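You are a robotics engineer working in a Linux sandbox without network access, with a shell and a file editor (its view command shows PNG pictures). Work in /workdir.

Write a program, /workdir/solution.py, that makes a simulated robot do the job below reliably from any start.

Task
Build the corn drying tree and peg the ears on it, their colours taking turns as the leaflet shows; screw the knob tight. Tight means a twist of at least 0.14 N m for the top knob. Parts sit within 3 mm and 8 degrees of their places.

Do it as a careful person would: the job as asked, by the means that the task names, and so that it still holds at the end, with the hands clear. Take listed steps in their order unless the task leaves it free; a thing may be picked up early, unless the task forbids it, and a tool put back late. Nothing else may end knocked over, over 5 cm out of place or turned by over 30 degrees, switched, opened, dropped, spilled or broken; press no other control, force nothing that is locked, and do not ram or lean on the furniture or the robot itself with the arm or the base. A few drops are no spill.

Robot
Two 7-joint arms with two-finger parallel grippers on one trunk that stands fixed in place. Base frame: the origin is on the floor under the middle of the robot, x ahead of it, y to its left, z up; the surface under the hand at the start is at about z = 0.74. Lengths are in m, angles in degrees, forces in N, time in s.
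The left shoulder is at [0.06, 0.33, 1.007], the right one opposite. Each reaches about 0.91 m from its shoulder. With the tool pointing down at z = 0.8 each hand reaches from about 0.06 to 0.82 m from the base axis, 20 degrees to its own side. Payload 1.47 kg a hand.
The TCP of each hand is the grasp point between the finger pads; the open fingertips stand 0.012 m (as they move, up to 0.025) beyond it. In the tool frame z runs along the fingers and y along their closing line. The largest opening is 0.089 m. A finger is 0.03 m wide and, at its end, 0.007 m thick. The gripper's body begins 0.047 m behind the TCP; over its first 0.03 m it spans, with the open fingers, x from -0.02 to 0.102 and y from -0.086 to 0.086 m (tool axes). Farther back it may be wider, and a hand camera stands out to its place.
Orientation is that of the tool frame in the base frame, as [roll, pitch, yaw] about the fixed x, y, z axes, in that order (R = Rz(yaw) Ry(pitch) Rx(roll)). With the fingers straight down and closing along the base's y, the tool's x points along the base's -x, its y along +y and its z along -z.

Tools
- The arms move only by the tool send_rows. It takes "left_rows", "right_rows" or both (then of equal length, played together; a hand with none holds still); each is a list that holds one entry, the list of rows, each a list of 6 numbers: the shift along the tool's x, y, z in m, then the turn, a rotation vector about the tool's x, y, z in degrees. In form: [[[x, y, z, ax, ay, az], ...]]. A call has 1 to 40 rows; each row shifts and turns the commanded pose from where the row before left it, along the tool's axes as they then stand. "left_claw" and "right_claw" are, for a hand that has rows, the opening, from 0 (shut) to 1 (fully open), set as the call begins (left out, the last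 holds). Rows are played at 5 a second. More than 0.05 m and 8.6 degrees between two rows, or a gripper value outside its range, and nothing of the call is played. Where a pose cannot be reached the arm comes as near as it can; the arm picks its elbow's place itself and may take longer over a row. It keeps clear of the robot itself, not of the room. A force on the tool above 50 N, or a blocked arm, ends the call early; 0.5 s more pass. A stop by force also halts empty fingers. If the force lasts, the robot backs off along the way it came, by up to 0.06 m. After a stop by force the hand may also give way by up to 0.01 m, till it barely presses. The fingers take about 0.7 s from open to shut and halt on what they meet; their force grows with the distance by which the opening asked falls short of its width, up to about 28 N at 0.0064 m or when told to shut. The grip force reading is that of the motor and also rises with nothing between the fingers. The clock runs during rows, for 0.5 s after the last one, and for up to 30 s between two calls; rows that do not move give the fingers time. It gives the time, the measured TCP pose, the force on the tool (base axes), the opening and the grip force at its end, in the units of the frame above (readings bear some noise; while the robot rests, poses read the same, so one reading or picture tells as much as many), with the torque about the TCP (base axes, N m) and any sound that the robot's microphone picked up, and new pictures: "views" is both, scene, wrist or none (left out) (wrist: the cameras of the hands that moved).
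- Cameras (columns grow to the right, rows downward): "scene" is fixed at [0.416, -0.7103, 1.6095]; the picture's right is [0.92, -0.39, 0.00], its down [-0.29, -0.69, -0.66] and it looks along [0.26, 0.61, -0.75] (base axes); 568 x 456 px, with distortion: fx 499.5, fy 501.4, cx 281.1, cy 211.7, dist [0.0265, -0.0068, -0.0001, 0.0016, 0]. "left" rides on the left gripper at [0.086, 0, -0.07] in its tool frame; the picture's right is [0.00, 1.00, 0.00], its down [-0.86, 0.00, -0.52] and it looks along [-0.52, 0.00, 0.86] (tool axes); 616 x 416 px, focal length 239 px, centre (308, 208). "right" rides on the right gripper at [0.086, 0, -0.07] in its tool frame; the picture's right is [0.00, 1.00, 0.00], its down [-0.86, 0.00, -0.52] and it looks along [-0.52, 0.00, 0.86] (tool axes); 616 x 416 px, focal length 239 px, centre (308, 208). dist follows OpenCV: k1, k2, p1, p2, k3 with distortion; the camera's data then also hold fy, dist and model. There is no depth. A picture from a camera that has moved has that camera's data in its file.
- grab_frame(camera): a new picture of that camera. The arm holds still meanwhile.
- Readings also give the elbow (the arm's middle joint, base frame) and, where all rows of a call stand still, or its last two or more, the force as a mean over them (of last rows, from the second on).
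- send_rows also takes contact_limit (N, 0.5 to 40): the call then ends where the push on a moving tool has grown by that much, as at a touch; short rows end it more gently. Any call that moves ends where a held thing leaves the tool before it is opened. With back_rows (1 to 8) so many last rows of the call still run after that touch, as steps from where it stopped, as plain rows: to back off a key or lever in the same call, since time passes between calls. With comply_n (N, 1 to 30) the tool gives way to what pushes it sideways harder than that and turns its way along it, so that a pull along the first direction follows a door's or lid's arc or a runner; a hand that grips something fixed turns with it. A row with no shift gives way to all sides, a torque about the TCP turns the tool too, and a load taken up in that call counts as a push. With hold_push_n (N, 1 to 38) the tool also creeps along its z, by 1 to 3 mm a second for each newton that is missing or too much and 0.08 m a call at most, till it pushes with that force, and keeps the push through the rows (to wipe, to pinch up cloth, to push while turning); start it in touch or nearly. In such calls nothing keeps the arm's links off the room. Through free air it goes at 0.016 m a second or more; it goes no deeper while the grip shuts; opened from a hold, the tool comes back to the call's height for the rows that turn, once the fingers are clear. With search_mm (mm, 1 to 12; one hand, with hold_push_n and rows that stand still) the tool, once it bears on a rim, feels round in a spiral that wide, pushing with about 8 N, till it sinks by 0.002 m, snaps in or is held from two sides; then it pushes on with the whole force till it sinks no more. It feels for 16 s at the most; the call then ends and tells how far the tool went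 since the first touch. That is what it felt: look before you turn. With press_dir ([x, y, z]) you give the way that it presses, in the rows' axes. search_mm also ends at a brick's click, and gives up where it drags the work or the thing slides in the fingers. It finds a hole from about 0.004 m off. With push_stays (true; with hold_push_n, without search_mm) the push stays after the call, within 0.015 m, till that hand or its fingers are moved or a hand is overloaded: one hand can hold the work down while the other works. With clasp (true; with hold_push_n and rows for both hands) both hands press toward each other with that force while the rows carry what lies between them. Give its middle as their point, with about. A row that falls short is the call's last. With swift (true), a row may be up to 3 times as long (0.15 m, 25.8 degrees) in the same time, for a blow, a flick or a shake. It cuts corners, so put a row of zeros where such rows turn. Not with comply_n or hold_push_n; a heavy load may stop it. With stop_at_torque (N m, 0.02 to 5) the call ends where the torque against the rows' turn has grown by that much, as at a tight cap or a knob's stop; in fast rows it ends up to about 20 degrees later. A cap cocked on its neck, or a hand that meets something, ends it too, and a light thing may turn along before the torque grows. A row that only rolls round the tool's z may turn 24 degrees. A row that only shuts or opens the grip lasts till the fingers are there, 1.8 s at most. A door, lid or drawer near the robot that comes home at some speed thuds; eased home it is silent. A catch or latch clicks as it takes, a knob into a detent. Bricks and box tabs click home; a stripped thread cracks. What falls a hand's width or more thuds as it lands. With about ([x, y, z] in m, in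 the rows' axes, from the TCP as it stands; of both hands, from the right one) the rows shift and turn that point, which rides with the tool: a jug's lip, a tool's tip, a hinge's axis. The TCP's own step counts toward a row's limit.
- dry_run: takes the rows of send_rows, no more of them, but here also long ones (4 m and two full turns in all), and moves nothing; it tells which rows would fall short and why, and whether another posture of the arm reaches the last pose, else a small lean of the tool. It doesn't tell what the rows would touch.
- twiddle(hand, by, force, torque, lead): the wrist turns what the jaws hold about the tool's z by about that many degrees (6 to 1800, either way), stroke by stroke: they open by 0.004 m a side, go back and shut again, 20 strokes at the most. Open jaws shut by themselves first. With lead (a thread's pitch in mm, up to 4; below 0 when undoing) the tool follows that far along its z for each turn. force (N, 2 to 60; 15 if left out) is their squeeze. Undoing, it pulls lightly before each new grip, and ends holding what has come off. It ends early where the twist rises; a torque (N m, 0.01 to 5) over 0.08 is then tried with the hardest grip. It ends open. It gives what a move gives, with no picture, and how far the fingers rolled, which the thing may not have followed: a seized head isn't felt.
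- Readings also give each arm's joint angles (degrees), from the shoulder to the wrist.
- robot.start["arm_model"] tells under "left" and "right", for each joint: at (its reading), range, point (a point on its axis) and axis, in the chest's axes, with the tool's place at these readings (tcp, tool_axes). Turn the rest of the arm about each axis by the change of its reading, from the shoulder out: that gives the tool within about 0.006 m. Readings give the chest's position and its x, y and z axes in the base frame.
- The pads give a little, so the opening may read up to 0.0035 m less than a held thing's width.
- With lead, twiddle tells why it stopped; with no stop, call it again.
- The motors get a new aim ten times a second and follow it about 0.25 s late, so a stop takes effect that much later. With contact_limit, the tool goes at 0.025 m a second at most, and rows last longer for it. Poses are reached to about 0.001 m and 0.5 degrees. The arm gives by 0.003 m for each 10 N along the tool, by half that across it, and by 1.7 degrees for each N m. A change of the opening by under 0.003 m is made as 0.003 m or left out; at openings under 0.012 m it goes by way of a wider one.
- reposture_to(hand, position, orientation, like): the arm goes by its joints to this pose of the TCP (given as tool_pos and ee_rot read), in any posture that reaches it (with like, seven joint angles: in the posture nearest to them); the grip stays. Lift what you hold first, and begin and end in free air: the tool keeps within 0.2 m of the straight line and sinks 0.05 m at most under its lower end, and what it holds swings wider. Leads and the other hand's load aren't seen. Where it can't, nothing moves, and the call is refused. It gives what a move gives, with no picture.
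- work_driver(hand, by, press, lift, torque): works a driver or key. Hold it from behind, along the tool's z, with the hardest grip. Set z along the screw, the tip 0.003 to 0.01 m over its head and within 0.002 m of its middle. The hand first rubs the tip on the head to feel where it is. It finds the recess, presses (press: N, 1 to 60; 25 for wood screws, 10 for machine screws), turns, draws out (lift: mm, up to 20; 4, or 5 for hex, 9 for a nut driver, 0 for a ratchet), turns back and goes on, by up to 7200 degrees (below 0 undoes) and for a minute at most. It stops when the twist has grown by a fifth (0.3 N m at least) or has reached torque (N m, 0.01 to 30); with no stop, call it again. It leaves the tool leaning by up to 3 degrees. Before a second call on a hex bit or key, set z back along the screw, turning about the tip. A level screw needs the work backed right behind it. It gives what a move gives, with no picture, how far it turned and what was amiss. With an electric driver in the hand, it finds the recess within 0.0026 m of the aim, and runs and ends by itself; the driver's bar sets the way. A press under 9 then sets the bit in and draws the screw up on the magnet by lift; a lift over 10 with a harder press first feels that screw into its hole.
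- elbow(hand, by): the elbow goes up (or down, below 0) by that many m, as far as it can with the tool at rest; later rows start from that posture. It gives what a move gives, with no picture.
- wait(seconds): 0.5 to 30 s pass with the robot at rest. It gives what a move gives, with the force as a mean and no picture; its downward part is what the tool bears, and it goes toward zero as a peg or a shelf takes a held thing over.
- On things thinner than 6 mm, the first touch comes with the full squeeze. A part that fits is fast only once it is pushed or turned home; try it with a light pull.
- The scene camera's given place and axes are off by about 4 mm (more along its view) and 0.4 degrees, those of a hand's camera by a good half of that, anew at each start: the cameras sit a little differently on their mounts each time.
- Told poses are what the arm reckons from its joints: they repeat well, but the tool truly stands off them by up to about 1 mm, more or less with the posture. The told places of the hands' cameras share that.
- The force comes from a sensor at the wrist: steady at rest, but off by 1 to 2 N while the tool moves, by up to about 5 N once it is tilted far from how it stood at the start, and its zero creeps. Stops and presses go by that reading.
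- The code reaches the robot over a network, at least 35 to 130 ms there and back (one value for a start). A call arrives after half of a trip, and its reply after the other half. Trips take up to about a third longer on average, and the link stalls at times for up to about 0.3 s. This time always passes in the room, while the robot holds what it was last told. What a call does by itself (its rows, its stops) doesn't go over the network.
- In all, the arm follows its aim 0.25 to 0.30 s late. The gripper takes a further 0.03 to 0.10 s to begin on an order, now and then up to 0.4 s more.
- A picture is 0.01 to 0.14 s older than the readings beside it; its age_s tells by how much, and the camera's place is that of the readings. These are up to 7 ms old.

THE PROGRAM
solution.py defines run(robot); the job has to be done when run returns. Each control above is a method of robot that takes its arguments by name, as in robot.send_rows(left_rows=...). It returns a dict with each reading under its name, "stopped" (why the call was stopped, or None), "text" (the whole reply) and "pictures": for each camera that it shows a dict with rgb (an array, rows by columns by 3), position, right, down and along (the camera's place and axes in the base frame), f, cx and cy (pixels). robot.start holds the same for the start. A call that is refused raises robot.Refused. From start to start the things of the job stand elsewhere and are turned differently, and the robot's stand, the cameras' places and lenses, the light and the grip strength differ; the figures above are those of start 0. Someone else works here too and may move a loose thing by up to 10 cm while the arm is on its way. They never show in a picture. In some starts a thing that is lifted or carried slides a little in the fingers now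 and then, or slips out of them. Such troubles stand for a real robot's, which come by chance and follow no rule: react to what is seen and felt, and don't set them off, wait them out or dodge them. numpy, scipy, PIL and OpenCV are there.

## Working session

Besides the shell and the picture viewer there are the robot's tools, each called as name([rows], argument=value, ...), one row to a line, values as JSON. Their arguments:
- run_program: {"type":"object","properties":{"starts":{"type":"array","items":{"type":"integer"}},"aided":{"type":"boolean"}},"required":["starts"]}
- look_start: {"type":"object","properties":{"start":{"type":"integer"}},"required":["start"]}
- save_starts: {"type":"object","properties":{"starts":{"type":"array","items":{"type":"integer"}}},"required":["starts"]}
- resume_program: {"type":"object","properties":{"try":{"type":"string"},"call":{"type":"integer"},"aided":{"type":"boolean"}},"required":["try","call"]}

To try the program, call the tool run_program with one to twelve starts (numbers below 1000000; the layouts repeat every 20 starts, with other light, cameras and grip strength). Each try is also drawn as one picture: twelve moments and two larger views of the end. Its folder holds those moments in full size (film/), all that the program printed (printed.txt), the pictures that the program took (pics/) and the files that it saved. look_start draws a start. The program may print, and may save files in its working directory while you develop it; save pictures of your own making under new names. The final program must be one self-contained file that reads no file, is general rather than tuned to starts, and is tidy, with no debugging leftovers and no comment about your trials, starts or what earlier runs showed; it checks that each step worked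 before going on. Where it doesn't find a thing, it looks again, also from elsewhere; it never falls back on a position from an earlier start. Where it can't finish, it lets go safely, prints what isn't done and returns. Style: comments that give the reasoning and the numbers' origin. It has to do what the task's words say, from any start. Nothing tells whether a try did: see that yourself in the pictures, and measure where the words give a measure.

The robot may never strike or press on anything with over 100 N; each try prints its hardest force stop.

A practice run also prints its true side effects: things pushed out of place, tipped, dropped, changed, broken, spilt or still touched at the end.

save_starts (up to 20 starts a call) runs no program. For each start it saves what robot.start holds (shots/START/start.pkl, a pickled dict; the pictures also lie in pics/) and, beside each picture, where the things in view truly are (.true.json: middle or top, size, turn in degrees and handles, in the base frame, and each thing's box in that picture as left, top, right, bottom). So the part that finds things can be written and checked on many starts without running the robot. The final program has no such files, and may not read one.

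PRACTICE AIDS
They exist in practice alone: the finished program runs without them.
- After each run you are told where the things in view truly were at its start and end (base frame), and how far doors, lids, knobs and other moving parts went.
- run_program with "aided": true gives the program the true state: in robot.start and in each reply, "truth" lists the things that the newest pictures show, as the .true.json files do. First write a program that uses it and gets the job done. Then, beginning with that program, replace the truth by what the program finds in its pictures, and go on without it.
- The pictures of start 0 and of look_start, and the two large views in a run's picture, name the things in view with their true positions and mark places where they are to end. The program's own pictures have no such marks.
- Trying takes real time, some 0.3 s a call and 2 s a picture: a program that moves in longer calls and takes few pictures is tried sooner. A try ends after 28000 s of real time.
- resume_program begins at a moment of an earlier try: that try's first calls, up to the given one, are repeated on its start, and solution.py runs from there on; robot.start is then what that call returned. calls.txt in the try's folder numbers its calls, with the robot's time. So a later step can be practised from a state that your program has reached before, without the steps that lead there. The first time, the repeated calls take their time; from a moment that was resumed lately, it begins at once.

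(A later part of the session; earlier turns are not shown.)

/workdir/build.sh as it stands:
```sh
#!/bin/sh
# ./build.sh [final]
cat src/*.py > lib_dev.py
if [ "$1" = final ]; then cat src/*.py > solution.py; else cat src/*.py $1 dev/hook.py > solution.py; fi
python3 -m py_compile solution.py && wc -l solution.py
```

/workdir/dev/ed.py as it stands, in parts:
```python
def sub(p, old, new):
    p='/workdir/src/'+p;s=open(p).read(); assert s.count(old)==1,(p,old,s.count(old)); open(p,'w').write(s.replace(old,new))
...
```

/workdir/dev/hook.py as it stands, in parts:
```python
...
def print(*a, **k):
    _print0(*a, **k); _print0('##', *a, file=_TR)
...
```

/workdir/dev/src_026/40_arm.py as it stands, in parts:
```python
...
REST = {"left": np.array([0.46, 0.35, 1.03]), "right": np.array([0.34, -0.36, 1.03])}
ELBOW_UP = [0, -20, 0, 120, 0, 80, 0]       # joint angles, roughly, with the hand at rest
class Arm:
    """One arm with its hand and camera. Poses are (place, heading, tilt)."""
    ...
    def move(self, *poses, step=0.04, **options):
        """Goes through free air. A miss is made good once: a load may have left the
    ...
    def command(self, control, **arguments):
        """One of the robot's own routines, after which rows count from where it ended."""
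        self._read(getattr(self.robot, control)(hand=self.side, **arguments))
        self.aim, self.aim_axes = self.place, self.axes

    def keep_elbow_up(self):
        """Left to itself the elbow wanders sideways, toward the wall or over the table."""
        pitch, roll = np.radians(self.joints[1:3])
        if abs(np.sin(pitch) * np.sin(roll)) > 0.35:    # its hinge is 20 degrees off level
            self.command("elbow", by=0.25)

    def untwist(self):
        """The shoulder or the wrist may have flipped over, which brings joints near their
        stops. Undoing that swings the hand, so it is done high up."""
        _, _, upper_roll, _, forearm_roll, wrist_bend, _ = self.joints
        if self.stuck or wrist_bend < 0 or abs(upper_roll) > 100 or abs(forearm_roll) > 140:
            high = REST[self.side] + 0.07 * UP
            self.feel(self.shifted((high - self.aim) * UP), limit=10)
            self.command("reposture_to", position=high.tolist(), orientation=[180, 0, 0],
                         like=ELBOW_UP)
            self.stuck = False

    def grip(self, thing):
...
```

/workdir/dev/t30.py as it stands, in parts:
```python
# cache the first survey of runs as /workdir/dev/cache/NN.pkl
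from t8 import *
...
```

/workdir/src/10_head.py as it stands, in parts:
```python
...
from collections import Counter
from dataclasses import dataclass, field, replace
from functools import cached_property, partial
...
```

```bash
cd /workdir; grep -B1 -H 'untwist/command' runs/*/trace.txt | grep 'untwist/feel' | sed 's/runs.//; s/.trace.txt//; s/F\[[^]]*\] Tz[^ ]*//; s/ [a-z_]*\/go\/untwist\/feel//' | cut -c1-135; grep -l 'found no way' runs/*/printed.txt; for r in 182 183; do grep -n -m1 -B3 reposture runs/027_start$r/calls.txt | cut -c1-150;  tail -4 runs/027_start$r/calls.txt | cut -c1-150; done
```

```text
012_start80-448.0 l [ 539.8   69.1 1100.8] h35 t10 w88.8  q[-97, -19, 118, 84, 8, 82, 57] e[12, 22, 128]  
013_start102-490.0 r [ 629.2   -4.2 1050.7] h120 t-1 w39.6  q[33, 53, -13, 23, 10, 104, -92] e[29, -20, 114]  right hand out of reach, 
013_start111-435.4 r [ 650.7  -46.8 1054.7] h-50 t1 w40.0  q[23, 53, 13, 24, -11, 104, 78] e[30, -22, 114]  right hand out of reach, ap
013_start115-741.1 l [ 539.3   69.1 1099.4] h35 t10 w88.8  q[-106, -15, 130, 84, 3, 82, 61] e[13, 24, 128]  
016_start137-776.5 l [ 540.2   70.6 1100. ] h35 t10 w88.8  q[-96, -19, 116, 84, 9, 82, 56] e[12, 22, 128]  
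017_start144-642.5 r [ 539.8  -69.5 1099.5] h-35 t10 w88.8  q[-107, -14, 132, 84, 2, 81, 61] e[13, -24, 128]  
025_start162-1027.3 r [ 540.3  -70.4 1099.6] h-35 t10 w88.9  q[-102, -16, 125, 84, 5, 82, 59] e[12, -23, 128]  
025_start162-1047.4 l [ 540.    69.6 1099.7] h35 t10 w88.9  q[-105, -15, 130, 84, 3, 82, 60] e[13, 24, 128]  
025_start165-63.8 l [ 392.3   38.3 1099.8] h15 t12 w25.6  q[-22, -24, 55, 110, 11, 77, 46] e[-1, 26, 129]  
025_start165-327.7 r [ 540.5  -70.4 1099.9] h-35 t10 w88.8  q[-119, -12, 147, 84, -2, 82, 64] e[14, -25, 128]  
026_start165-65.3 l [ 392.9   38.9 1100.1] h15 t12 w25.6  q[-22, -24, 55, 110, 12, 77, 45] e[-1, 25, 129]  
026_start168-1611.3 l [ 539.4   69.3 1099.4] h35 t10 w89.0  q[-115, -12, 142, 84, -1, 81, 63] e[13, 25, 128]  
026_start168-1631.2 r [ 540.7  -70.2 1100.1] h-35 t10 w89.0  q[-107, -15, 132, 83, 2, 82, 61] e[13, -24, 128]  
026_start169-818.4 l [ 570.2 -129.5  946.7] h-150 t8 w23.6  q[36, 62, 15, 25, -6, 96, -108] e[28, 15, 110]  left hand out of reach, app
026_start170-1049.2 l [ 540.1   70.5 1100. ] h35 t10 w88.9  q[-101, -17, 123, 84, 6, 82, 59] e[13, 23, 128]  
026_start170-1068.5 r [ 540.2  -70.7 1099.6] h-35 t10 w88.9  q[-108, -15, 132, 84, 2, 82, 61] e[13, -24, 128]  
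027_start165-67.6 l [ 391.8   39.  1100.1] h15 t12 w25.6  q[-22, -25, 55, 110, 12, 77, 45] e[-1, 26, 129]  
027_start170-494.9 l [ 488.3 -205.9  884.5] h-13 t-7 w25.4  q[48, 67, 10, 26, -4, 93, 39] e[25, 11, 107]  left hand out of reach, appro
027_start170-525.0 r [ 341.1 -359.7 1100.3] h-0 t-0 w35.1  q[134, 43, -155, 127, 16, 93, -26] e[-4, -20, 125]  
027_start183-67.6 l [ 304.    66.6 1102.6] h-45 t0 w25.4  q[-10, -33, 40, 116, 21, 90, -19] e[-6, 27, 127]  
027_start183-1155.0 l [745.6 182.2 913.9] h-33 t-1 w35.5  q[14, 69, -11, 17, 9, 95, -22] e[35, 27, 106]  left hand out of reach, approa
027_start197-1375.2 r [ 541.   -69.7 1099.3] h-35 t10 w88.4  q[-119, -12, 146, 84, -2, 82, 64] e[14, -25, 128]  
runs/027_start182/printed.txt
runs/027_start183/printed.txt
229 728.6 s send_rows
230 731.1 s send_rows
231 733.6 s send_rows
232 734.5 s send_rows
11-11 53.3 s send_rows
12-12 61.9 s send_rows
13-13 67.6 s send_rows
14:14 69.4 s reposture_to
458 1577.1 s send_rows
459 1578.2 s send_rows
460 1579.3 s send_rows
461 1580.1 s send_rows
```

```bash
cd /workdir/dev; cat > /tmp/e.py <<'E'
import sys;sys.path.insert(0,'/workdir/dev')
from ed import *
sub('40_arm.py','''            self.command("reposture_to", position=high.tolist(), orientation=[180, 0, 0],
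                         like=ELBOW_UP)
            self.stuck = False
''','''            with suppress(self.robot.Refused):  # no way from here: the next place may have one
                self.command("reposture_to", position=high.tolist(), orientation=[180, 0, 0],
                             like=ELBOW_UP)
                self.stuck = False
''')
sub('10_head.py','from dataclasses','from contextlib import suppress\nfrom dataclasses')
E
python3 /tmp/e.py; cat > flip.py <<'E'


def run(robot):
    global calibrate
    calibrate = lambda v: None
    arms = [Arm(robot, s) for s in ('left', 'right')]
    a = min(arms, key=lambda a: a.opening)
    for pose in [(np.array([.57, -.03, .985]) if a.side == 'left' else np.array([.5, .07, .985]), -30 * a.sign, 24), (REST[a.side], 0, 0)]:
        a.untwist(); print(a.side, a.place, a.joints)
        a.move(pose); a.keep_elbow_up(); print('  at', a.place, a.joints, a.opening)
E
cd ..; ./build.sh dev/flip.py; sed -n '224,227p' runs/027_start182/calls.txt; sed -n '453,456p' runs/027_start183/calls.txt
```

```text
1903 solution.py
224 706.6 s send_rows
225 715.2 s send_rows
226 721.0 s send_rows
227 723.5 s send_rows
453 1559.4 s send_rows
454 1568.0 s send_rows
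455 1573.8 s send_rows
456 1574.9 s send_rows
```

resume_program(try="027_start182", call=227)

```text
start 182: the program ran to its end; ended at 738 s after 6 calls; force stops 0; side effects: tree washer is still touched; picture: runs/028_start182/film.png
truly, at the start (base frame, m): drying tree foot middle [0.571, -0.033, 0.827], turned -98.0 degrees; short spacer middle [0.338, -0.044, 0.754], turned -92.0 degrees; large peg wheel middle [0.439, -0.341, 0.758], turned -89.0 degrees; yellow corn ear middle [0.625, 0.286, 0.776], turned -90.0 degrees; red corn ear middle [0.416, 0.232, 0.776], turned -63.0 degrees; yellow corn ear middle [0.681, 0.257, 0.772], turned 25.0 degrees; red corn ear middle [0.408, 0.36, 0.772], turned -78.0 degrees; yellow corn ear middle [0.379, 0.136, 0.776], turned -176.0 degrees; red corn ear middle [0.685, 0.319, 0.772], turned 9.0 degrees; yellow corn ear middle [0.566, 0.4, 0.772], turned -139.0 degrees; red corn ear middle [0.495, 0.154, 0.776], turned -90.0 degrees; long spacer middle [0.333, -0.157, 0.774], turned -92.0 degrees; small peg wheel middle [0.621, -0.339, 0.758], turned -89.0 degrees; purple corn ear middle [0.614, 0.17, 0.776], turned 66.0 degrees; cream corn ear middle [0.568, 0.246, 0.776], turned 134.0 degrees; purple corn ear middle [0.47, 0.365, 0.772], turned 101.0 degrees
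truly, at the end (base frame, m): drying tree foot middle [0.571, -0.033, 0.827], turned -98.0 degrees; short spacer middle [0.571, -0.033, 0.767], turned -102.0 degrees; large peg wheel middle [0.57, -0.033, 0.791], turned -62.0 degrees; yellow corn ear middle [0.484, -0.078, 0.817], turned -137.0 degrees; red corn ear middle [0.663, -0.062, 0.817], turned -24.0 degrees; yellow corn ear middle [0.525, 0.054, 0.817], turned 47.0 degrees; red corn ear middle [0.6, 0.061, 0.817], turned -145.0 degrees; yellow corn ear middle [0.616, -0.119, 0.817], turned 127.0 degrees; red corn ear middle [0.541, -0.126, 0.817], turned -52.0 degrees; yellow corn ear middle [0.657, 0.013, 0.817], turned -176.0 degrees; red corn ear middle [0.477, -0.003, 0.817], turned -69.0 degrees; small peg wheel middle [0.57, -0.033, 0.877], turned -32.0 degrees; purple corn ear middle [0.613, 0.17, 0.776], turned 66.0 degrees; cream corn ear middle [0.567, 0.246, 0.776], turned 134.0 degrees; purple corn ear middle [0.47, 0.365, 0.772], turned 101.0 degrees; cream corn ear middle [0.399, 0.296, 0.776], turned 0.0 degrees
left [ 0.4025 -0.0089  1.1   ] [-99.7 -20.4 143.7  72.9  -6.3 106.3 130.2]
  at [ 0.5708 -0.0289  0.9856] [-116.3  -15.1  149.6  106.     8.7   37.1   -0.1] 0.0235
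left [0.46   0.3502 1.0999] [ -1.3 -14.5  -1.3 110.2  -0.3  84.7  -2.7]
  at [0.4602 0.3498 1.0296] [ -1.4 -15.3  -1.2 122.6  -0.4  72.4  -2.6] 0.0235
real 950 cpu 1 pics 0
```

resume_program(try="027_start183", call=457)

```text
start 183: the program ran to its end; ended at 1589 s after 7 calls; force stops 0; side effects: tree washer is still touched; picture: runs/029_start183/film.png
truly, at the start (base frame, m): drying tree foot middle [0.502, 0.069, 0.827], turned -70.0 degrees; short spacer middle [0.304, 0.066, 0.754], turned -91.0 degrees; large peg wheel middle [0.388, -0.26, 0.758], turned -90.0 degrees; yellow corn ear middle [0.586, 0.401, 0.776], turned -37.0 degrees; red corn ear middle [0.312, 0.477, 0.772], turned -66.0 degrees; yellow corn ear middle [0.596, 0.459, 0.772], turned 56.0 degrees; red corn ear middle [0.337, 0.396, 0.776], turned 115.0 degrees; yellow corn ear middle [0.315, 0.254, 0.776], turned -90.0 degrees; red corn ear middle [0.445, 0.32, 0.776], turned -90.0 degrees; yellow corn ear middle [0.5, 0.465, 0.772], turned 93.0 degrees; red corn ear middle [0.365, 0.227, 0.776], turned -157.0 degrees; long spacer middle [0.301, -0.047, 0.774], turned -91.0 degrees; small peg wheel middle [0.57, -0.26, 0.758], turned -90.0 degrees; purple corn ear middle [0.554, 0.293, 0.776], turned 121.0 degrees; cream corn ear middle [0.445, 0.386, 0.776], turned -90.0 degrees; purple corn ear middle [0.398, 0.343, 0.776], turned -72.0 degrees
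truly, at the end (base frame, m): drying tree foot middle [0.502, 0.069, 0.827], turned -70.0 degrees; large peg wheel middle [0.502, 0.068, 0.791], turned -111.0 degrees; yellow corn ear middle [0.592, 0.108, 0.817], turned -47.0 degrees; red corn ear middle [0.537, 0.16, 0.817], turned -44.0 degrees; yellow corn ear middle [0.462, 0.158, 0.817], turned -7.0 degrees; red corn ear middle [0.411, 0.103, 0.817], turned 20.0 degrees; yellow corn ear middle [0.542, -0.02, 0.817], turned -105.0 degrees; red corn ear middle [0.467, -0.023, 0.817], turned 152.0 degrees; yellow corn ear middle [0.413, 0.029, 0.817], turned 1.0 degrees; red corn ear middle [0.593, 0.034, 0.817], turned 124.0 degrees; long spacer middle [0.502, 0.069, 0.833], turned -94.0 degrees; small peg wheel middle [0.503, 0.068, 0.877], turned -66.0 degrees; purple corn ear middle [0.554, 0.293, 0.776], turned 121.0 degrees; cream corn ear middle [0.445, 0.386, 0.776], turned -90.0 degrees; purple corn ear middle [0.398, 0.343, 0.776], turned -72.0 degrees; cream corn ear middle [0.429, 0.458, 0.772], turned -162.0 degrees
right [0.3526 0.0503 1.1002] [-66.4   8.1 133.5 104.7 -30.   78.9  87.3]
  at [0.4993 0.0697 0.9847] [-85.2 -13.1 126.  112.9   8.3  36.    8.2] 0.0238
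right [0.5004 0.0704 1.1013] [-83.6  -8.  124.1  97.7   2.   54.2  11.5]
  at [ 0.3411 -0.3595  1.0302] [-167.    40.4  166.   139.9   -9.1   80.     3.7] 0.0238
real 1643 cpu 1 pics 0
```

```bash
cd /workdir; awk 'length>100' src/*.py; ./build.sh final; md5sum solution.py; python3 -m pyflakes solution.py 2>&1 | head; rm -rf dev/src_030; cp -r src dev/src_030; grep -n -i 'start \|trial\|truth\|open(\|pickle' solution.py | head -20
```

```text
1856 solution.py
5a2a3802ee8f4ae6fe43e9e901fdd2e9  solution.py
python3.13: No module named pyflakes
895:        start = np.r_[place, self.heading, self.tilt]
907:            start = end
1483:        start = arm.shifted(0)
```

run_program(starts=[200,201,202,203,204,205,206,207,208,209,210,211], aided=false)

```text
start 200: the program ran to its end; ended at 689 s after 190 calls; force stops 0; side effects: none; picture: runs/030_start200/film.png
truly, at the start (base frame, m): drying tree foot middle [0.616, -0.098, 0.827], turned -176.0 degrees; short spacer middle [0.448, -0.064, 0.754], turned -91.0 degrees; large peg wheel middle [0.538, -0.357, 0.758], turned -91.0 degrees; yellow corn ear middle [0.78, 0.364, 0.772], turned 71.0 degrees; red corn ear middle [0.514, 0.212, 0.776], turned -110.0 degrees; yellow corn ear middle [0.781, 0.256, 0.772], turned 32.0 degrees; red corn ear middle [0.444, 0.369, 0.772], turned -14.0 degrees; yellow corn ear middle [0.462, 0.127, 0.776], turned 112.0 degrees; red corn ear middle [0.595, 0.22, 0.776], turned -90.0 degrees; yellow corn ear middle [0.627, 0.386, 0.772], turned 38.0 degrees; red corn ear middle [0.595, 0.154, 0.776], turned -90.0 degrees; long spacer middle [0.445, -0.177, 0.774], turned -91.0 degrees; small peg wheel middle [0.72, -0.36, 0.758], turned -91.0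 degrees; purple corn ear middle [0.784, 0.196, 0.772], turned -3.0 degrees; cream corn ear middle [0.634, 0.295, 0.776], turned 119.0 degrees; purple corn ear middle [0.513, 0.278, 0.776], turned -67.0 degrees
truly, at the end (base frame, m): drying tree foot middle [0.616, -0.098, 0.827], turned -176.0 degrees; large peg wheel middle [0.616, -0.098, 0.791], turned -72.0 degrees; yellow corn ear middle [0.709, -0.067, 0.817], turned 69.0 degrees; red corn ear middle [0.529, -0.053, 0.817], turned -153.0 degrees; yellow corn ear middle [0.646, -0.19, 0.817], turned -5.0 degrees; red corn ear middle [0.661, -0.011, 0.817], turned -50.0 degrees; yellow corn ear middle [0.586, -0.004, 0.817], turned 104.0 degrees; red corn ear middle [0.572, -0.184, 0.817], turned -116.0 degrees; yellow corn ear middle [0.523, -0.127, 0.817], turned -18.0 degrees; red corn ear middle [0.703, -0.142, 0.817], turned -106.0 degrees; long spacer middle [0.616, -0.098, 0.833], turned -151.0 degrees; small peg wheel middle [0.616, -0.098, 0.877], turned -41.0 degrees; purple corn ear middle [0.671, -0.079, 0.903], turned 21.0 degrees; cream corn ear middle [0.627, -0.041, 0.903], turned 124.0 degrees; purple corn ear middle [0.574, -0.06, 0.903], turned -113.0 degrees; cream corn ear middle [0.562, -0.116, 0.903], turned 180.0 degrees
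Done: the tree is built, the knob is tight and all ears are pegged.

start 201: the program ran to its end; ended at 757 s after 205 calls; force stops 0; side effects: none; picture: runs/030_start201/film.png
truly, at the start (base frame, m): drying tree foot middle [0.68, 0.007, 0.827], turned 148.0 degrees; short spacer middle [0.498, 0.063, 0.754], turned -86.0 degrees; large peg wheel middle [0.593, -0.278, 0.758], turned -90.0 degrees; yellow corn ear middle [0.775, 0.386, 0.776], turned -90.0 degrees; red corn ear middle [0.626, 0.319, 0.776], turned 145.0 degrees; yellow corn ear middle [0.71, 0.32, 0.776], turned -90.0 degrees; red corn ear middle [0.471, 0.476, 0.772], turned -1.0 degrees; yellow corn ear middle [0.515, 0.254, 0.776], turned -90.0 degrees; red corn ear middle [0.816, 0.452, 0.772], turned -130.0 degrees; yellow corn ear middle [0.68, 0.464, 0.772], turned 134.0 degrees; red corn ear middle [0.645, 0.254, 0.776], turned -90.0 degrees; long spacer middle [0.505, -0.05, 0.774], turned -86.0 degrees; small peg wheel middle [0.775, -0.277, 0.758], turned -90.0 degrees; purple corn ear middle [0.774, 0.292, 0.776], turned -3.0 degrees; cream corn ear middle [0.645, 0.386, 0.776], turned -90.0 degrees; purple corn ear middle [0.535, 0.398, 0.776], turned -142.0 degrees
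truly, at the end (base frame, m): drying tree foot middle [0.659, -0.028, 0.827], turned 140.0 degrees; large peg wheel middle [0.659, -0.028, 0.791], turned -31.0 degrees; yellow corn ear middle [0.564, -0.051, 0.817], turned -134.0 degrees; red corn ear middle [0.574, 0.023, 0.817], turned 24.0 degrees; yellow corn ear middle [0.634, 0.068, 0.817], turned -115.0 degrees; red corn ear middle [0.608, -0.111, 0.817], turned -116.0 degrees; yellow corn ear middle [0.683, -0.122, 0.817], turned -55.0 degrees; red corn ear middle [0.709, 0.057, 0.817], turned 175.0 degrees; yellow corn ear middle [0.753, -0.003, 0.817], turned 141.0 degrees; red corn ear middle [0.742, -0.078, 0.817], turned -98.0 degrees; long spacer middle [0.659, -0.028, 0.833], turned -40.0 degrees; small peg wheel middle [0.659, -0.028, 0.877], turned -73.0 degrees; purple corn ear middle [0.603, -0.016, 0.903], turned -27.0 degrees; cream corn ear middle [0.619, -0.071, 0.903], turned -105.0 degrees; purple corn ear middle [0.698, 0.014, 0.903], turned 105.0 degrees; cream corn ear middle [0.641, 0.027, 0.903], turned -92.0 degrees
Mishap: the foot is no longer where it was
Done: the tree is built, the knob is tight and all ears are pegged.

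start 202: the program ran to its end; ended at 699 s after 194 calls; force stops 0; side effects: none; picture: runs/030_start202/film.png
truly, at the start (base frame, m): drying tree foot middle [0.571, -0.033, 0.827], turned -98.0 degrees; short spacer middle [0.338, -0.044, 0.754], turned -92.0 degrees; large peg wheel middle [0.439, -0.341, 0.758], turned -89.0 degrees; yellow corn ear middle [0.625, 0.286, 0.776], turned -90.0 degrees; red corn ear middle [0.416, 0.232, 0.776], turned -63.0 degrees; yellow corn ear middle [0.681, 0.257, 0.772], turned 25.0 degrees; red corn ear middle [0.408, 0.36, 0.772], turned -78.0 degrees; yellow corn ear middle [0.379, 0.136, 0.776], turned -176.0 degrees; red corn ear middle [0.685, 0.319, 0.772], turned 9.0 degrees; yellow corn ear middle [0.566, 0.4, 0.772], turned -139.0 degrees; red corn ear middle [0.495, 0.154, 0.776], turned -90.0 degrees; long spacer middle [0.333, -0.157, 0.774], turned -92.0 degrees; small peg wheel middle [0.621, -0.339, 0.758], turned -89.0 degrees; purple corn ear middle [0.614, 0.17, 0.776], turned 66.0 degrees; cream corn ear middle [0.568, 0.246, 0.776], turned 134.0 degrees; purple corn ear middle [0.47, 0.365, 0.772], turned 101.0 degrees
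truly, at the end (base frame, m): drying tree foot middle [0.571, -0.033, 0.827], turned -98.0 degrees; large peg wheel middle [0.57, -0.033, 0.791], turned -62.0 degrees; yellow corn ear middle [0.484, -0.078, 0.817], turned -133.0 degrees; red corn ear middle [0.476, -0.004, 0.817], turned -96.0 degrees; yellow corn ear middle [0.523, 0.054, 0.817], turned 49.0 degrees; red corn ear middle [0.598, 0.062, 0.817], turned -135.0 degrees; yellow corn ear middle [0.616, -0.119, 0.817], turned 119.0 degrees; red corn ear middle [0.542, -0.126, 0.817], turned -28.0 degrees; yellow corn ear middle [0.656, 0.014, 0.817], turned -163.0 degrees; red corn ear middle [0.663, -0.061, 0.817], turned -64.0 degrees; long spacer middle [0.571, -0.033, 0.833], turned -79.0 degrees; small peg wheel middle [0.571, -0.032, 0.877], turned -30.0 degrees; purple corn ear middle [0.521, -0.004, 0.903], turned 43.0 degrees; cream corn ear middle [0.521, -0.061, 0.903], turned 100.0 degrees; purple corn ear middle [0.62, -0.004, 0.903], turned 100.0 degrees; cream corn ear middle [0.571, 0.026, 0.903], turned -23.0 degrees
Done: the tree is built, the knob is tight and all ears are pegged.

start 203: the program ran to its end; ended at 684 s after 192 calls; force stops 0; side effects: none; picture: runs/030_start203/film.png
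truly, at the start (base frame, m): drying tree foot middle [0.502, 0.069, 0.827], turned -70.0 degrees; short spacer middle [0.304, 0.066, 0.754], turned -91.0 degrees; large peg wheel middle [0.388, -0.26, 0.758], turned -90.0 degrees; yellow corn ear middle [0.586, 0.401, 0.776], turned -37.0 degrees; red corn ear middle [0.312, 0.477, 0.772], turned -66.0 degrees; yellow corn ear middle [0.596, 0.459, 0.772], turned 56.0 degrees; red corn ear middle [0.337, 0.396, 0.776], turned 115.0 degrees; yellow corn ear middle [0.315, 0.254, 0.776], turned -90.0 degrees; red corn ear middle [0.445, 0.32, 0.776], turned -90.0 degrees; yellow corn ear middle [0.5, 0.465, 0.772], turned 93.0 degrees; red corn ear middle [0.365, 0.227, 0.776], turned -157.0 degrees; long spacer middle [0.301, -0.047, 0.774], turned -91.0 degrees; small peg wheel middle [0.57, -0.26, 0.758], turned -90.0 degrees; purple corn ear middle [0.554, 0.293, 0.776], turned 121.0 degrees; cream corn ear middle [0.445, 0.386, 0.776], turned -90.0 degrees; purple corn ear middle [0.398, 0.343, 0.776], turned -72.0 degrees
truly, at the end (base frame, m): drying tree foot middle [0.502, 0.069, 0.827], turned -70.0 degrees; large peg wheel middle [0.502, 0.069, 0.791], turned -67.0 degrees; yellow corn ear middle [0.463, 0.159, 0.817], turned -65.0 degrees; red corn ear middle [0.538, 0.16, 0.817], turned -122.0 degrees; yellow corn ear middle [0.412, 0.03, 0.817], turned -27.0 degrees; red corn ear middle [0.466, -0.022, 0.817], turned 61.0 degrees; yellow corn ear middle [0.541, -0.021, 0.817], turned -106.0 degrees; red corn ear middle [0.411, 0.105, 0.817], turned -112.0 degrees; yellow corn ear middle [0.592, 0.108, 0.817], turned 58.0 degrees; red corn ear middle [0.593, 0.033, 0.817], turned -172.0 degrees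; long spacer middle [0.503, 0.068, 0.833], turned -103.0 degrees; small peg wheel middle [0.502, 0.068, 0.877], turned -64.0 degrees; purple corn ear middle [0.445, 0.072, 0.903], turned 56.0 degrees; cream corn ear middle [0.47, 0.02, 0.903], turned -137.0 degrees; purple corn ear middle [0.534, 0.116, 0.903], turned -55.0 degrees; cream corn ear middle [0.477, 0.12, 0.903], turned 94.0 degrees
Done: the tree is built, the knob is tight and all ears are pegged.

start 204: the program ran to its end; ended at 694 s after 190 calls; force stops 0; side effects: none; picture: runs/030_start204/film.png
truly, at the start (base frame, m): drying tree foot middle [0.606, -0.059, 0.827], turned -2.0 degrees; short spacer middle [0.41, 0.032, 0.754], turned -93.0 degrees; large peg wheel middle [0.488, -0.319, 0.758], turned -93.0 degrees; yellow corn ear middle [0.657, 0.271, 0.776], turned 18.0 degrees; red corn ear middle [0.437, 0.429, 0.772], turned -17.0 degrees; yellow corn ear middle [0.668, 0.361, 0.776], turned -62.0 degrees; red corn ear middle [0.489, 0.398, 0.772], turned 91.0 degrees; yellow corn ear middle [0.415, 0.204, 0.776], turned -90.0 degrees; red corn ear middle [0.545, 0.27, 0.776], turned -90.0 degrees; yellow corn ear middle [0.548, 0.427, 0.772], turned -70.0 degrees; red corn ear middle [0.545, 0.204, 0.776], turned -90.0 degrees; long spacer middle [0.405, -0.081, 0.774], turned -93.0 degrees; small peg wheel middle [0.67, -0.329, 0.758], turned -93.0 degrees; purple corn ear middle [0.73, 0.279, 0.772], turned 141.0 degrees; cream corn ear middle [0.545, 0.336, 0.776], turned -90.0 degrees; purple corn ear middle [0.4, 0.297, 0.776], turned 73.0 degrees
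truly, at the end (base frame, m): drying tree foot middle [0.606, -0.059, 0.827], turned -2.0 degrees; large peg wheel middle [0.605, -0.059, 0.791], turned -59.0 degrees; yellow corn ear middle [0.655, -0.143, 0.817], turned 22.0 degrees; red corn ear middle [0.629, 0.036, 0.817], turned -53.0 degrees; yellow corn ear middle [0.521, -0.108, 0.817], turned -119.0 degrees; red corn ear middle [0.581, -0.153, 0.817], turned 93.0 degrees; yellow corn ear middle [0.555, 0.026, 0.817], turned -106.0 degrees; red corn ear middle [0.7, -0.083, 0.817], turned 105.0 degrees; yellow corn ear middle [0.689, -0.008, 0.817], turned -165.0 degrees; red corn ear middle [0.511, -0.035, 0.817], turned -114.0 degrees; long spacer middle [0.606, -0.059, 0.833], turned -96.0 degrees; small peg wheel middle [0.606, -0.059, 0.877], turned -87.0 degrees; purple corn ear middle [0.654, -0.027, 0.903], turned 151.0 degrees; cream corn ear middle [0.602, -0.001, 0.903], turned -125.0 degrees; purple corn ear middle [0.555, -0.033, 0.903], turned 39.0 degrees; cream corn ear middle [0.657, -0.085, 0.903], turned -14.0 degrees
Done: the tree is built, the knob is tight and all ears are pegged.

start 205: the program ran to its end; ended at 706 s after 187 calls; force stops 0; side effects: none; picture: runs/030_start205/film.png
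truly, at the start (base frame, m): drying tree foot middle [0.641, -0.04, 0.827], turned -86.0 degrees; short spacer middle [0.396, 0.04, 0.754], turned -83.0 degrees; large peg wheel middle [0.488, -0.31, 0.758], turned -90.0 degrees; yellow corn ear middle [0.675, 0.336, 0.776], turned -90.0 degrees; red corn ear middle [0.443, 0.43, 0.772], turned 117.0 degrees; yellow corn ear middle [0.621, 0.229, 0.776], turned -156.0 degrees; red corn ear middle [0.364, 0.369, 0.772], turned -123.0 degrees; yellow corn ear middle [0.662, 0.178, 0.776], turned 107.0 degrees; red corn ear middle [0.726, 0.337, 0.772], turned 59.0 degrees; yellow corn ear middle [0.599, 0.355, 0.776], turned -47.0 degrees; red corn ear middle [0.545, 0.204, 0.776], turned -90.0 degrees; long spacer middle [0.411, -0.072, 0.774], turned -83.0 degrees; small peg wheel middle [0.67, -0.31, 0.758], turned -90.0 degrees; purple corn ear middle [0.675, 0.27, 0.776], turned -90.0 degrees; cream corn ear middle [0.571, 0.444, 0.772], turned -111.0 degrees; purple corn ear middle [0.508, 0.267, 0.776], turned -84.0 degrees
truly, at the end (base frame, m): drying tree foot middle [0.641, -0.04, 0.827], turned -86.0 degrees; large peg wheel middle [0.641, -0.04, 0.791], turned -59.0 degrees; yellow corn ear middle [0.557, -0.09, 0.817], turned -153.0 degrees; red corn ear middle [0.665, 0.055, 0.817], turned 82.0 degrees; yellow corn ear middle [0.59, 0.045, 0.817], turned -170.0 degrees; red corn ear middle [0.545, -0.016, 0.817], turned 166.0 degrees; yellow corn ear middle [0.691, -0.123, 0.817], turned 31.0 degrees; red corn ear middle [0.617, -0.134, 0.817], turned 13.0 degrees; yellow corn ear middle [0.725, 0.011, 0.817], turned -39.0 degrees; red corn ear middle [0.735, -0.064, 0.817], turned -63.0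 degrees; long spacer middle [0.641, -0.04, 0.833], turned -84.0 degrees; small peg wheel middle [0.641, -0.04, 0.877], turned -88.0 degrees; purple corn ear middle [0.689, -0.009, 0.903], turned -84.0 degrees; cream corn ear middle [0.638, 0.018, 0.903], turned -86.0 degrees; purple corn ear middle [0.59, -0.013, 0.903], turned -149.0 degrees; cream corn ear middle [0.591, -0.071, 0.903], turned -177.0 degrees
Done: the tree is built, the knob is tight and all ears are pegged.

start 206: the program ran to its end; ended at 693 s after 193 calls; force stops 0; side effects: none; picture: runs/030_start206/film.png
truly, at the start (base frame, m): drying tree foot middle [0.599, 0.049, 0.827], turned -94.0 degrees; short spacer middle [0.36, 0.039, 0.754], turned -86.0 degrees; large peg wheel middle [0.438, -0.31, 0.758], turned -90.0 degrees; yellow corn ear middle [0.497, 0.251, 0.776], turned -160.0 degrees; red corn ear middle [0.37, 0.252, 0.776], turned -80.0 degrees; yellow corn ear middle [0.667, 0.395, 0.772], turned 128.0 degrees; red corn ear middle [0.473, 0.426, 0.772], turned -73.0 degrees; yellow corn ear middle [0.365, 0.204, 0.776], turned -90.0 degrees; red corn ear middle [0.679, 0.255, 0.772], turned -154.0 degrees; yellow corn ear middle [0.56, 0.336, 0.776], turned -90.0 degrees; red corn ear middle [0.495, 0.204, 0.776], turned -90.0 degrees; long spacer middle [0.369, -0.074, 0.774], turned -86.0 degrees; small peg wheel middle [0.62, -0.31, 0.758], turned -90.0 degrees; purple corn ear middle [0.592, 0.413, 0.772], turned -35.0 degrees; cream corn ear middle [0.495, 0.336, 0.776], turned -90.0 degrees; purple corn ear middle [0.406, 0.31, 0.776], turned -106.0 degrees
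truly, at the end (base frame, m): drying tree foot middle [0.599, 0.049, 0.827], turned -94.0 degrees; large peg wheel middle [0.599, 0.049, 0.791], turned -53.0 degrees; yellow corn ear middle [0.539, 0.128, 0.817], turned -108.0 degrees; red corn ear middle [0.501, 0.063, 0.817], turned -135.0 degrees; yellow corn ear middle [0.677, 0.108, 0.817], turned 104.0 degrees; red corn ear middle [0.612, 0.146, 0.817], turned -109.0 degrees; yellow corn ear middle [0.658, -0.029, 0.817], turned -56.0 degrees; red corn ear middle [0.585, -0.048, 0.817], turned 176.0 degrees; yellow corn ear middle [0.521, -0.009, 0.817], turned -136.0 degrees; red corn ear middle [0.695, 0.035, 0.817], turned -73.0 degrees; long spacer middle [0.598, 0.05, 0.833], turned -99.0 degrees; small peg wheel middle [0.599, 0.049, 0.877], turned -55.0 degrees; purple corn ear middle [0.657, 0.055, 0.903], turned -80.0 degrees; cream corn ear middle [0.541, 0.044, 0.903], turned -145.0 degrees; purple corn ear middle [0.566, 0.096, 0.903], turned -132.0 degrees; cream corn ear middle [0.622, 0.102, 0.903], turned -50.0 degrees
Done: the tree is built, the knob is tight and all ears are pegged.

start 207: the program ran to its end; ended at 675 s after 187 calls; force stops 0; side effects: none; picture: runs/030_start207/film.png
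truly, at the start (base frame, m): drying tree foot middle [0.562, 0.094, 0.827], turned 175.0 degrees; short spacer middle [0.403, 0.034, 0.754], turned -96.0 degrees; large peg wheel middle [0.488, -0.26, 0.758], turned -90.0 degrees; yellow corn ear middle [0.734, 0.461, 0.772], turned 164.0 degrees; red corn ear middle [0.428, 0.337, 0.776], turned 166.0 degrees; yellow corn ear middle [0.638, 0.337, 0.776], turned 99.0 degrees; red corn ear middle [0.383, 0.457, 0.772], turned -7.0 degrees; yellow corn ear middle [0.415, 0.254, 0.776], turned -90.0 degrees; red corn ear middle [0.545, 0.32, 0.776], turned -90.0 degrees; yellow corn ear middle [0.602, 0.41, 0.776], turned -59.0 degrees; red corn ear middle [0.674, 0.23, 0.776], turned 38.0 degrees; long spacer middle [0.391, -0.079, 0.774], turned -96.0 degrees; small peg wheel middle [0.67, -0.26, 0.758], turned -90.0 degrees; purple corn ear middle [0.687, 0.369, 0.776], turned 88.0 degrees; cream corn ear middle [0.595, 0.49, 0.772], turned -74.0 degrees; purple corn ear middle [0.481, 0.466, 0.772], turned 116.0 degrees
truly, at the end (base frame, m): drying tree foot middle [0.562, 0.094, 0.827], turned 175.0 degrees; large peg wheel middle [0.562, 0.094, 0.791], turned -65.0 degrees; yellow corn ear middle [0.473, 0.053, 0.817], turned 121.0 degrees; red corn ear middle [0.47, 0.128, 0.817], turned 91.0 degrees; red corn ear middle [0.595, 0.186, 0.817], turned -37.0 degrees; yellow corn ear middle [0.603, 0.006, 0.817], turned -135.0 degrees; red corn ear middle [0.529, 0.002, 0.817], turned -115.0 degrees; yellow corn ear middle [0.651, 0.136, 0.817], turned -84.0 degrees; red corn ear middle [0.654, 0.061, 0.817], turned -23.0 degrees; long spacer middle [0.563, 0.094, 0.833], turned -101.0 degrees; small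 peg wheel middle [0.563, 0.094, 0.877], turned -64.0 degrees; purple corn ear middle [0.505, 0.098, 0.903], turned 52.0 degrees; cream corn ear middle [0.537, 0.146, 0.903], turned -100.0 degrees; purple corn ear middle [0.595, 0.143, 0.903], turned 121.0 degrees; cream corn ear middle [0.531, 0.047, 0.903], turned 23.0 degrees; purple corn ear middle [0.588, 0.043, 0.903], turned -106.0 degrees
Done: the tree is built, the knob is tight and all ears are pegged.

start 208: the program ran to its end; ended at 701 s after 188 calls; force stops 0; side effects: none; picture: runs/030_start208/film.png
truly, at the start (base frame, m): drying tree foot middle [0.515, -0.109, 0.827], turned -108.0 degrees; short spacer middle [0.345, -0.038, 0.754], turned -93.0 degrees; large peg wheel middle [0.438, -0.36, 0.758], turned -90.0 degrees; yellow corn ear middle [0.625, 0.258, 0.776], turned -21.0 degrees; red corn ear middle [0.434, 0.349, 0.772], turned -45.0 degrees; yellow corn ear middle [0.606, 0.364, 0.772], turned -103.0 degrees; red corn ear middle [0.328, 0.345, 0.772], turned 91.0 degrees; yellow corn ear middle [0.365, 0.154, 0.776], turned -90.0 degrees; red corn ear middle [0.495, 0.22, 0.776], turned -90.0 degrees; yellow corn ear middle [0.566, 0.267, 0.776], turned -176.0 degrees; red corn ear middle [0.519, 0.147, 0.776], turned -91.0 degrees; long spacer middle [0.339, -0.15, 0.774], turned -93.0 degrees; small peg wheel middle [0.62, -0.36, 0.758], turned -90.0 degrees; purple corn ear middle [0.61, 0.195, 0.776], turned 174.0 degrees; cream corn ear middle [0.542, 0.357, 0.772], turned 98.0 degrees; purple corn ear middle [0.45, 0.237, 0.776], turned -81.0 degrees
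truly, at the end (base frame, m): drying tree foot middle [0.515, -0.109, 0.827], turned -108.0 degrees; large peg wheel middle [0.515, -0.109, 0.791], turned -59.0 degrees; red corn ear middle [0.54, -0.013, 0.817], turned -94.0 degrees; yellow corn ear middle [0.599, -0.058, 0.817], turned -146.0 degrees; red corn ear middle [0.491, -0.203, 0.817], turned 72.0 degrees; yellow corn ear middle [0.565, -0.192, 0.817], turned -36.0 degrees; red corn ear middle [0.42, -0.084, 0.817], turned -144.0 degrees; yellow corn ear middle [0.431, -0.158, 0.817], turned 128.0 degrees; red corn ear middle [0.61, -0.133, 0.817], turned -173.0 degrees; long spacer middle [0.515, -0.108, 0.833], turned -139.0 degrees; small peg wheel middle [0.515, -0.108, 0.877], turned -60.0 degrees; purple corn ear middle [0.573, -0.108, 0.903], turned -161.0 degrees; cream corn ear middle [0.543, -0.058, 0.903], turned 53.0 degrees; cream corn ear middle [0.458, -0.108, 0.903], turned 59.0 degrees; purple corn ear middle [0.487, -0.158, 0.903], turned -38.0 degrees; cream corn ear middle [0.544, -0.158, 0.903], turned 77.0 degrees
Done: the tree is built, the knob is tight and all ears are pegged.

start 209: the program ran to its end; ended at 739 s after 213 calls; force stops 0; side effects: none; picture: runs/030_start209/film.png
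truly, at the start (base frame, m): drying tree foot middle [0.682, -0.176, 0.827], turned -150.0 degrees; short spacer middle [0.438, -0.109, 0.754], turned -86.0 degrees; large peg wheel middle [0.538, -0.471, 0.758], turned -94.0 degrees; yellow corn ear middle [0.725, 0.186, 0.776], turned -90.0 degrees; red corn ear middle [0.45, 0.194, 0.776], turned -11.0 degrees; yellow corn ear middle [0.732, 0.067, 0.776], turned -19.0 degrees; red corn ear middle [0.475, 0.275, 0.772], turned 24.0 degrees; yellow corn ear middle [0.465, 0.054, 0.776], turned -90.0 degrees; red corn ear middle [0.599, 0.094, 0.776], turned -32.0 degrees; yellow corn ear middle [0.589, 0.258, 0.772], turned 40.0 degrees; red corn ear middle [0.609, 0.036, 0.776], turned 64.0 degrees; long spacer middle [0.446, -0.222, 0.774], turned -86.0 degrees; small peg wheel middle [0.719, -0.484, 0.758], turned -94.0 degrees; purple corn ear middle [0.784, 0.173, 0.772], turned -122.0 degrees; cream corn ear middle [0.611, 0.155, 0.776], turned 104.0 degrees; purple corn ear middle [0.47, 0.154, 0.776], turned -129.0 degrees
truly, at the end (base frame, m): drying tree foot middle [0.599, -0.13, 0.827], turned -168.0 degrees; large peg wheel middle [0.599, -0.13, 0.791], turned -57.0 degrees; yellow corn ear middle [0.516, -0.183, 0.817], turned -126.0 degrees; red corn ear middle [0.503, -0.11, 0.817], turned -13.0 degrees; yellow corn ear middle [0.652, -0.211, 0.817], turned -5.0 degrees; red corn ear middle [0.619, -0.034, 0.817], turned -12.0 degrees; yellow corn ear middle [0.545, -0.047, 0.817], turned -107.0 degrees; red corn ear middle [0.694, -0.15, 0.817], turned -8.0 degrees; yellow corn ear middle [0.68, -0.076, 0.817], turned 53.0 degrees; red corn ear middle [0.578, -0.225, 0.817], turned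 20.0 degrees; long spacer middle [0.599, -0.13, 0.833], turned -67.0 degrees; small peg wheel middle [0.599, -0.13, 0.877], turned -56.0 degrees; purple corn ear middle [0.574, -0.182, 0.903], turned -116.0 degrees; cream corn ear middle [0.625, -0.078, 0.903], turned 69.0 degrees; purple corn ear middle [0.567, -0.082, 0.903], turned -143.0 degrees; cream corn ear middle [0.631, -0.178, 0.903], turned 132.0 degrees
Mishap: the fingers did not close on the small wheel
Done: the tree is built, the knob is tight and all ears are pegged.

start 210: the program ran to its end; ended at 681 s after 186 calls; force stops 0; side effects: none; picture: runs/030_start210/film.png
truly, at the start (base frame, m): drying tree foot middle [0.593, 0.016, 0.827], turned 48.0 degrees; short spacer middle [0.408, 0.077, 0.754], turned -92.0 degrees; large peg wheel middle [0.49, -0.273, 0.758], turned -91.0 degrees; yellow corn ear middle [0.735, 0.271, 0.772], turned -153.0 degrees; red corn ear middle [0.481, 0.468, 0.772], turned -42.0 degrees; yellow corn ear middle [0.61, 0.32, 0.776], turned -90.0 degrees; red corn ear middle [0.455, 0.374, 0.776], turned 120.0 degrees; yellow corn ear middle [0.415, 0.254, 0.776], turned -90.0 degrees; red corn ear middle [0.545, 0.32, 0.776], turned -90.0 degrees; yellow corn ear middle [0.61, 0.386, 0.776], turned -90.0 degrees; red corn ear middle [0.661, 0.24, 0.776], turned -163.0 degrees; long spacer middle [0.404, -0.036, 0.774], turned -92.0 degrees; small peg wheel middle [0.672, -0.275, 0.758], turned -91.0 degrees; purple corn ear middle [0.7, 0.458, 0.772], turned 97.0 degrees; cream corn ear middle [0.572, 0.492, 0.772], turned 4.0 degrees; purple corn ear middle [0.525, 0.37, 0.776], turned 171.0 degrees
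truly, at the end (base frame, m): drying tree foot middle [0.593, 0.016, 0.827], turned 48.0 degrees; large peg wheel middle [0.593, 0.016, 0.791], turned -75.0 degrees; yellow corn ear middle [0.618, -0.078, 0.817], turned -169.0 degrees; red corn ear middle [0.642, 0.101, 0.817], turned -75.0 degrees; yellow corn ear middle [0.498, -0.009, 0.817], turned -93.0 degrees; red corn ear middle [0.544, -0.069, 0.817], turned 74.0 degrees; yellow corn ear middle [0.568, 0.111, 0.817], turned -94.0 degrees; red corn ear middle [0.508, 0.065, 0.817], turned -134.0 degrees; yellow corn ear middle [0.688, 0.041, 0.817], turned -84.0 degrees; red corn ear middle [0.677, -0.033, 0.817], turned 172.0 degrees; long spacer middle [0.594, 0.016, 0.833], turned -98.0 degrees; small peg wheel middle [0.593, 0.016, 0.877], turned -73.0 degrees; purple corn ear middle [0.632, 0.058, 0.903], turned 94.0 degrees; cream corn ear middle [0.576, 0.071, 0.903], turned -30.0 degrees; purple corn ear middle [0.537, 0.028, 0.903], turned 137.0 degrees; cream corn ear middle [0.554, -0.026, 0.903], turned -112.0 degrees
Done: the tree is built, the knob is tight and all ears are pegged.

start 211: the program ran to its end; ended at 690 s after 195 calls; force stops 0; side effects: none; picture: runs/030_start211/film.png
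truly, at the start (base frame, m): drying tree foot middle [0.572, -0.12, 0.827], turned 101.0 degrees; short spacer middle [0.341, -0.104, 0.754], turned -93.0 degrees; large peg wheel middle [0.432, -0.424, 0.758], turned -94.0 degrees; yellow corn ear middle [0.633, 0.262, 0.776], turned -139.0 degrees; red corn ear middle [0.47, 0.233, 0.776], turned -23.0 degrees; yellow corn ear middle [0.56, 0.17, 0.776], turned -90.0 degrees; red corn ear middle [0.347, 0.256, 0.776], turned -67.0 degrees; yellow corn ear middle [0.351, 0.079, 0.776], turned -7.0 degrees; red corn ear middle [0.685, 0.19, 0.772], turned -60.0 degrees; yellow corn ear middle [0.395, 0.334, 0.772], turned -45.0 degrees; red corn ear middle [0.495, 0.104, 0.776], turned -90.0 degrees; long spacer middle [0.334, -0.216, 0.774], turned -93.0 degrees; small peg wheel middle [0.613, -0.438, 0.758], turned -94.0 degrees; purple corn ear middle [0.625, 0.17, 0.776], turned -90.0 degrees; cream corn ear middle [0.539, 0.295, 0.772], turned -161.0 degrees; purple corn ear middle [0.43, 0.17, 0.776], turned -90.0 degrees
truly, at the end (base frame, m): drying tree foot middle [0.572, -0.12, 0.827], turned 101.0 degrees; large peg wheel middle [0.572, -0.12, 0.791], turned -53.0 degrees; yellow corn ear middle [0.65, -0.06, 0.817], turned -141.0 degrees; red corn ear middle [0.475, -0.106, 0.817], turned -105.0 degrees; yellow corn ear middle [0.512, -0.041, 0.817], turned -106.0 degrees; red corn ear middle [0.585, -0.022, 0.817], turned -83.0 degrees; yellow corn ear middle [0.631, -0.197, 0.817], turned -43.0 degrees; red corn ear middle [0.558, -0.217, 0.817], turned -105.0 degrees; yellow corn ear middle [0.494, -0.178, 0.817], turned -130.0 degrees; red corn ear middle [0.669, -0.133, 0.817], turned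 -87.0 degrees; long spacer middle [0.573, -0.12, 0.833], turned -97.0 degrees; small peg wheel middle [0.572, -0.12, 0.877], turned -52.0 degrees; purple corn ear middle [0.629, -0.112, 0.903], turned -74.0 degrees; cream corn ear middle [0.594, -0.066, 0.903], turned -146.0 degrees; purple corn ear middle [0.536, -0.075, 0.903], turned -86.0 degrees; cream corn ear middle [0.515, -0.127, 0.903], turned 56.0 degrees
Done: the tree is built, the knob is tight and all ears are pegged.
```

```bash
cd /workdir; ls runs/030_start209 runs/030_start209/film; python3 -c "
from PIL import Image
print(Image.open('runs/030_start209/film.png').size)"; ls runs/030_start209/pics | grep png | sort -n | tr '\n' ' '; grep -c twiddle runs/030_start*/calls.txt | tr '\n' ' '
```

```text
runs/030_start209:
calls.txt
film
film.png
pics
printed.txt
solution.py

runs/030_start209/film:
00_0s.png
01_24s.png
02_58s.png
03_91s.png
04_123s.png
05_156s.png
06_197s.png
07_253s.png
08_319s.png
09_422s.png
10_631s.png
11_739s.png
(1280, 1000)
000_left.png 000_right.png 000_scene.png 003_left.png 005_left.png 006_left.png 009_right.png 011_right.png 012_right.png 014_right.png 022_right.png 023_right.png 024_right.png 028_right.png 037_right.png 038_right.png 042_right.png 048_right.png 051_left.png 055_left.png 060_left.png 061_left.png 065_left.png 071_left.png 072_left.png 076_left.png 081_left.png 083_right.png 087_right.png 092_right.png 095_left.png 098_left.png 103_left.png 105_right.png 109_right.png 114_right.png 116_left.png 120_left.png 124_left.png 127_right.png 130_right.png 135_right.png 136_right.png 139_right.png 145_right.png 146_right.png 152_left.png 153_left.png 154_left.png 156_right.png 157_right.png 158_right.png 160_right.png 163_right.png 170_right.png 171_right.png 174_right.png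 182_right.png 183_right.png 187_right.png 194_right.png 195_right.png 203_right.png 204_right.png 207_right.png 211_right.png 213_left.png 217_left.png 221_left.png 222_left.png 225_left.png 230_left.png 231_left.png 234_left.png 238_left.png 239_left.png 242_left.png 247_left.png 249_right.png 252_right.png 256_right.png runs/030_start200/calls.txt:3 runs/030_start201/calls.txt:3 runs/030_start202/calls.txt:4 runs/030_start203/calls.txt:4 runs/030_start204/calls.txt:3 runs/030_start205/calls.txt:3 runs/030_start206/calls.txt:4 runs/030_start207/calls.txt:4 runs/030_start208/calls.txt:4 runs/030_start209/calls.txt:3 runs/030_start210/calls.txt:4 runs/030_start211/calls.txt:3 
```

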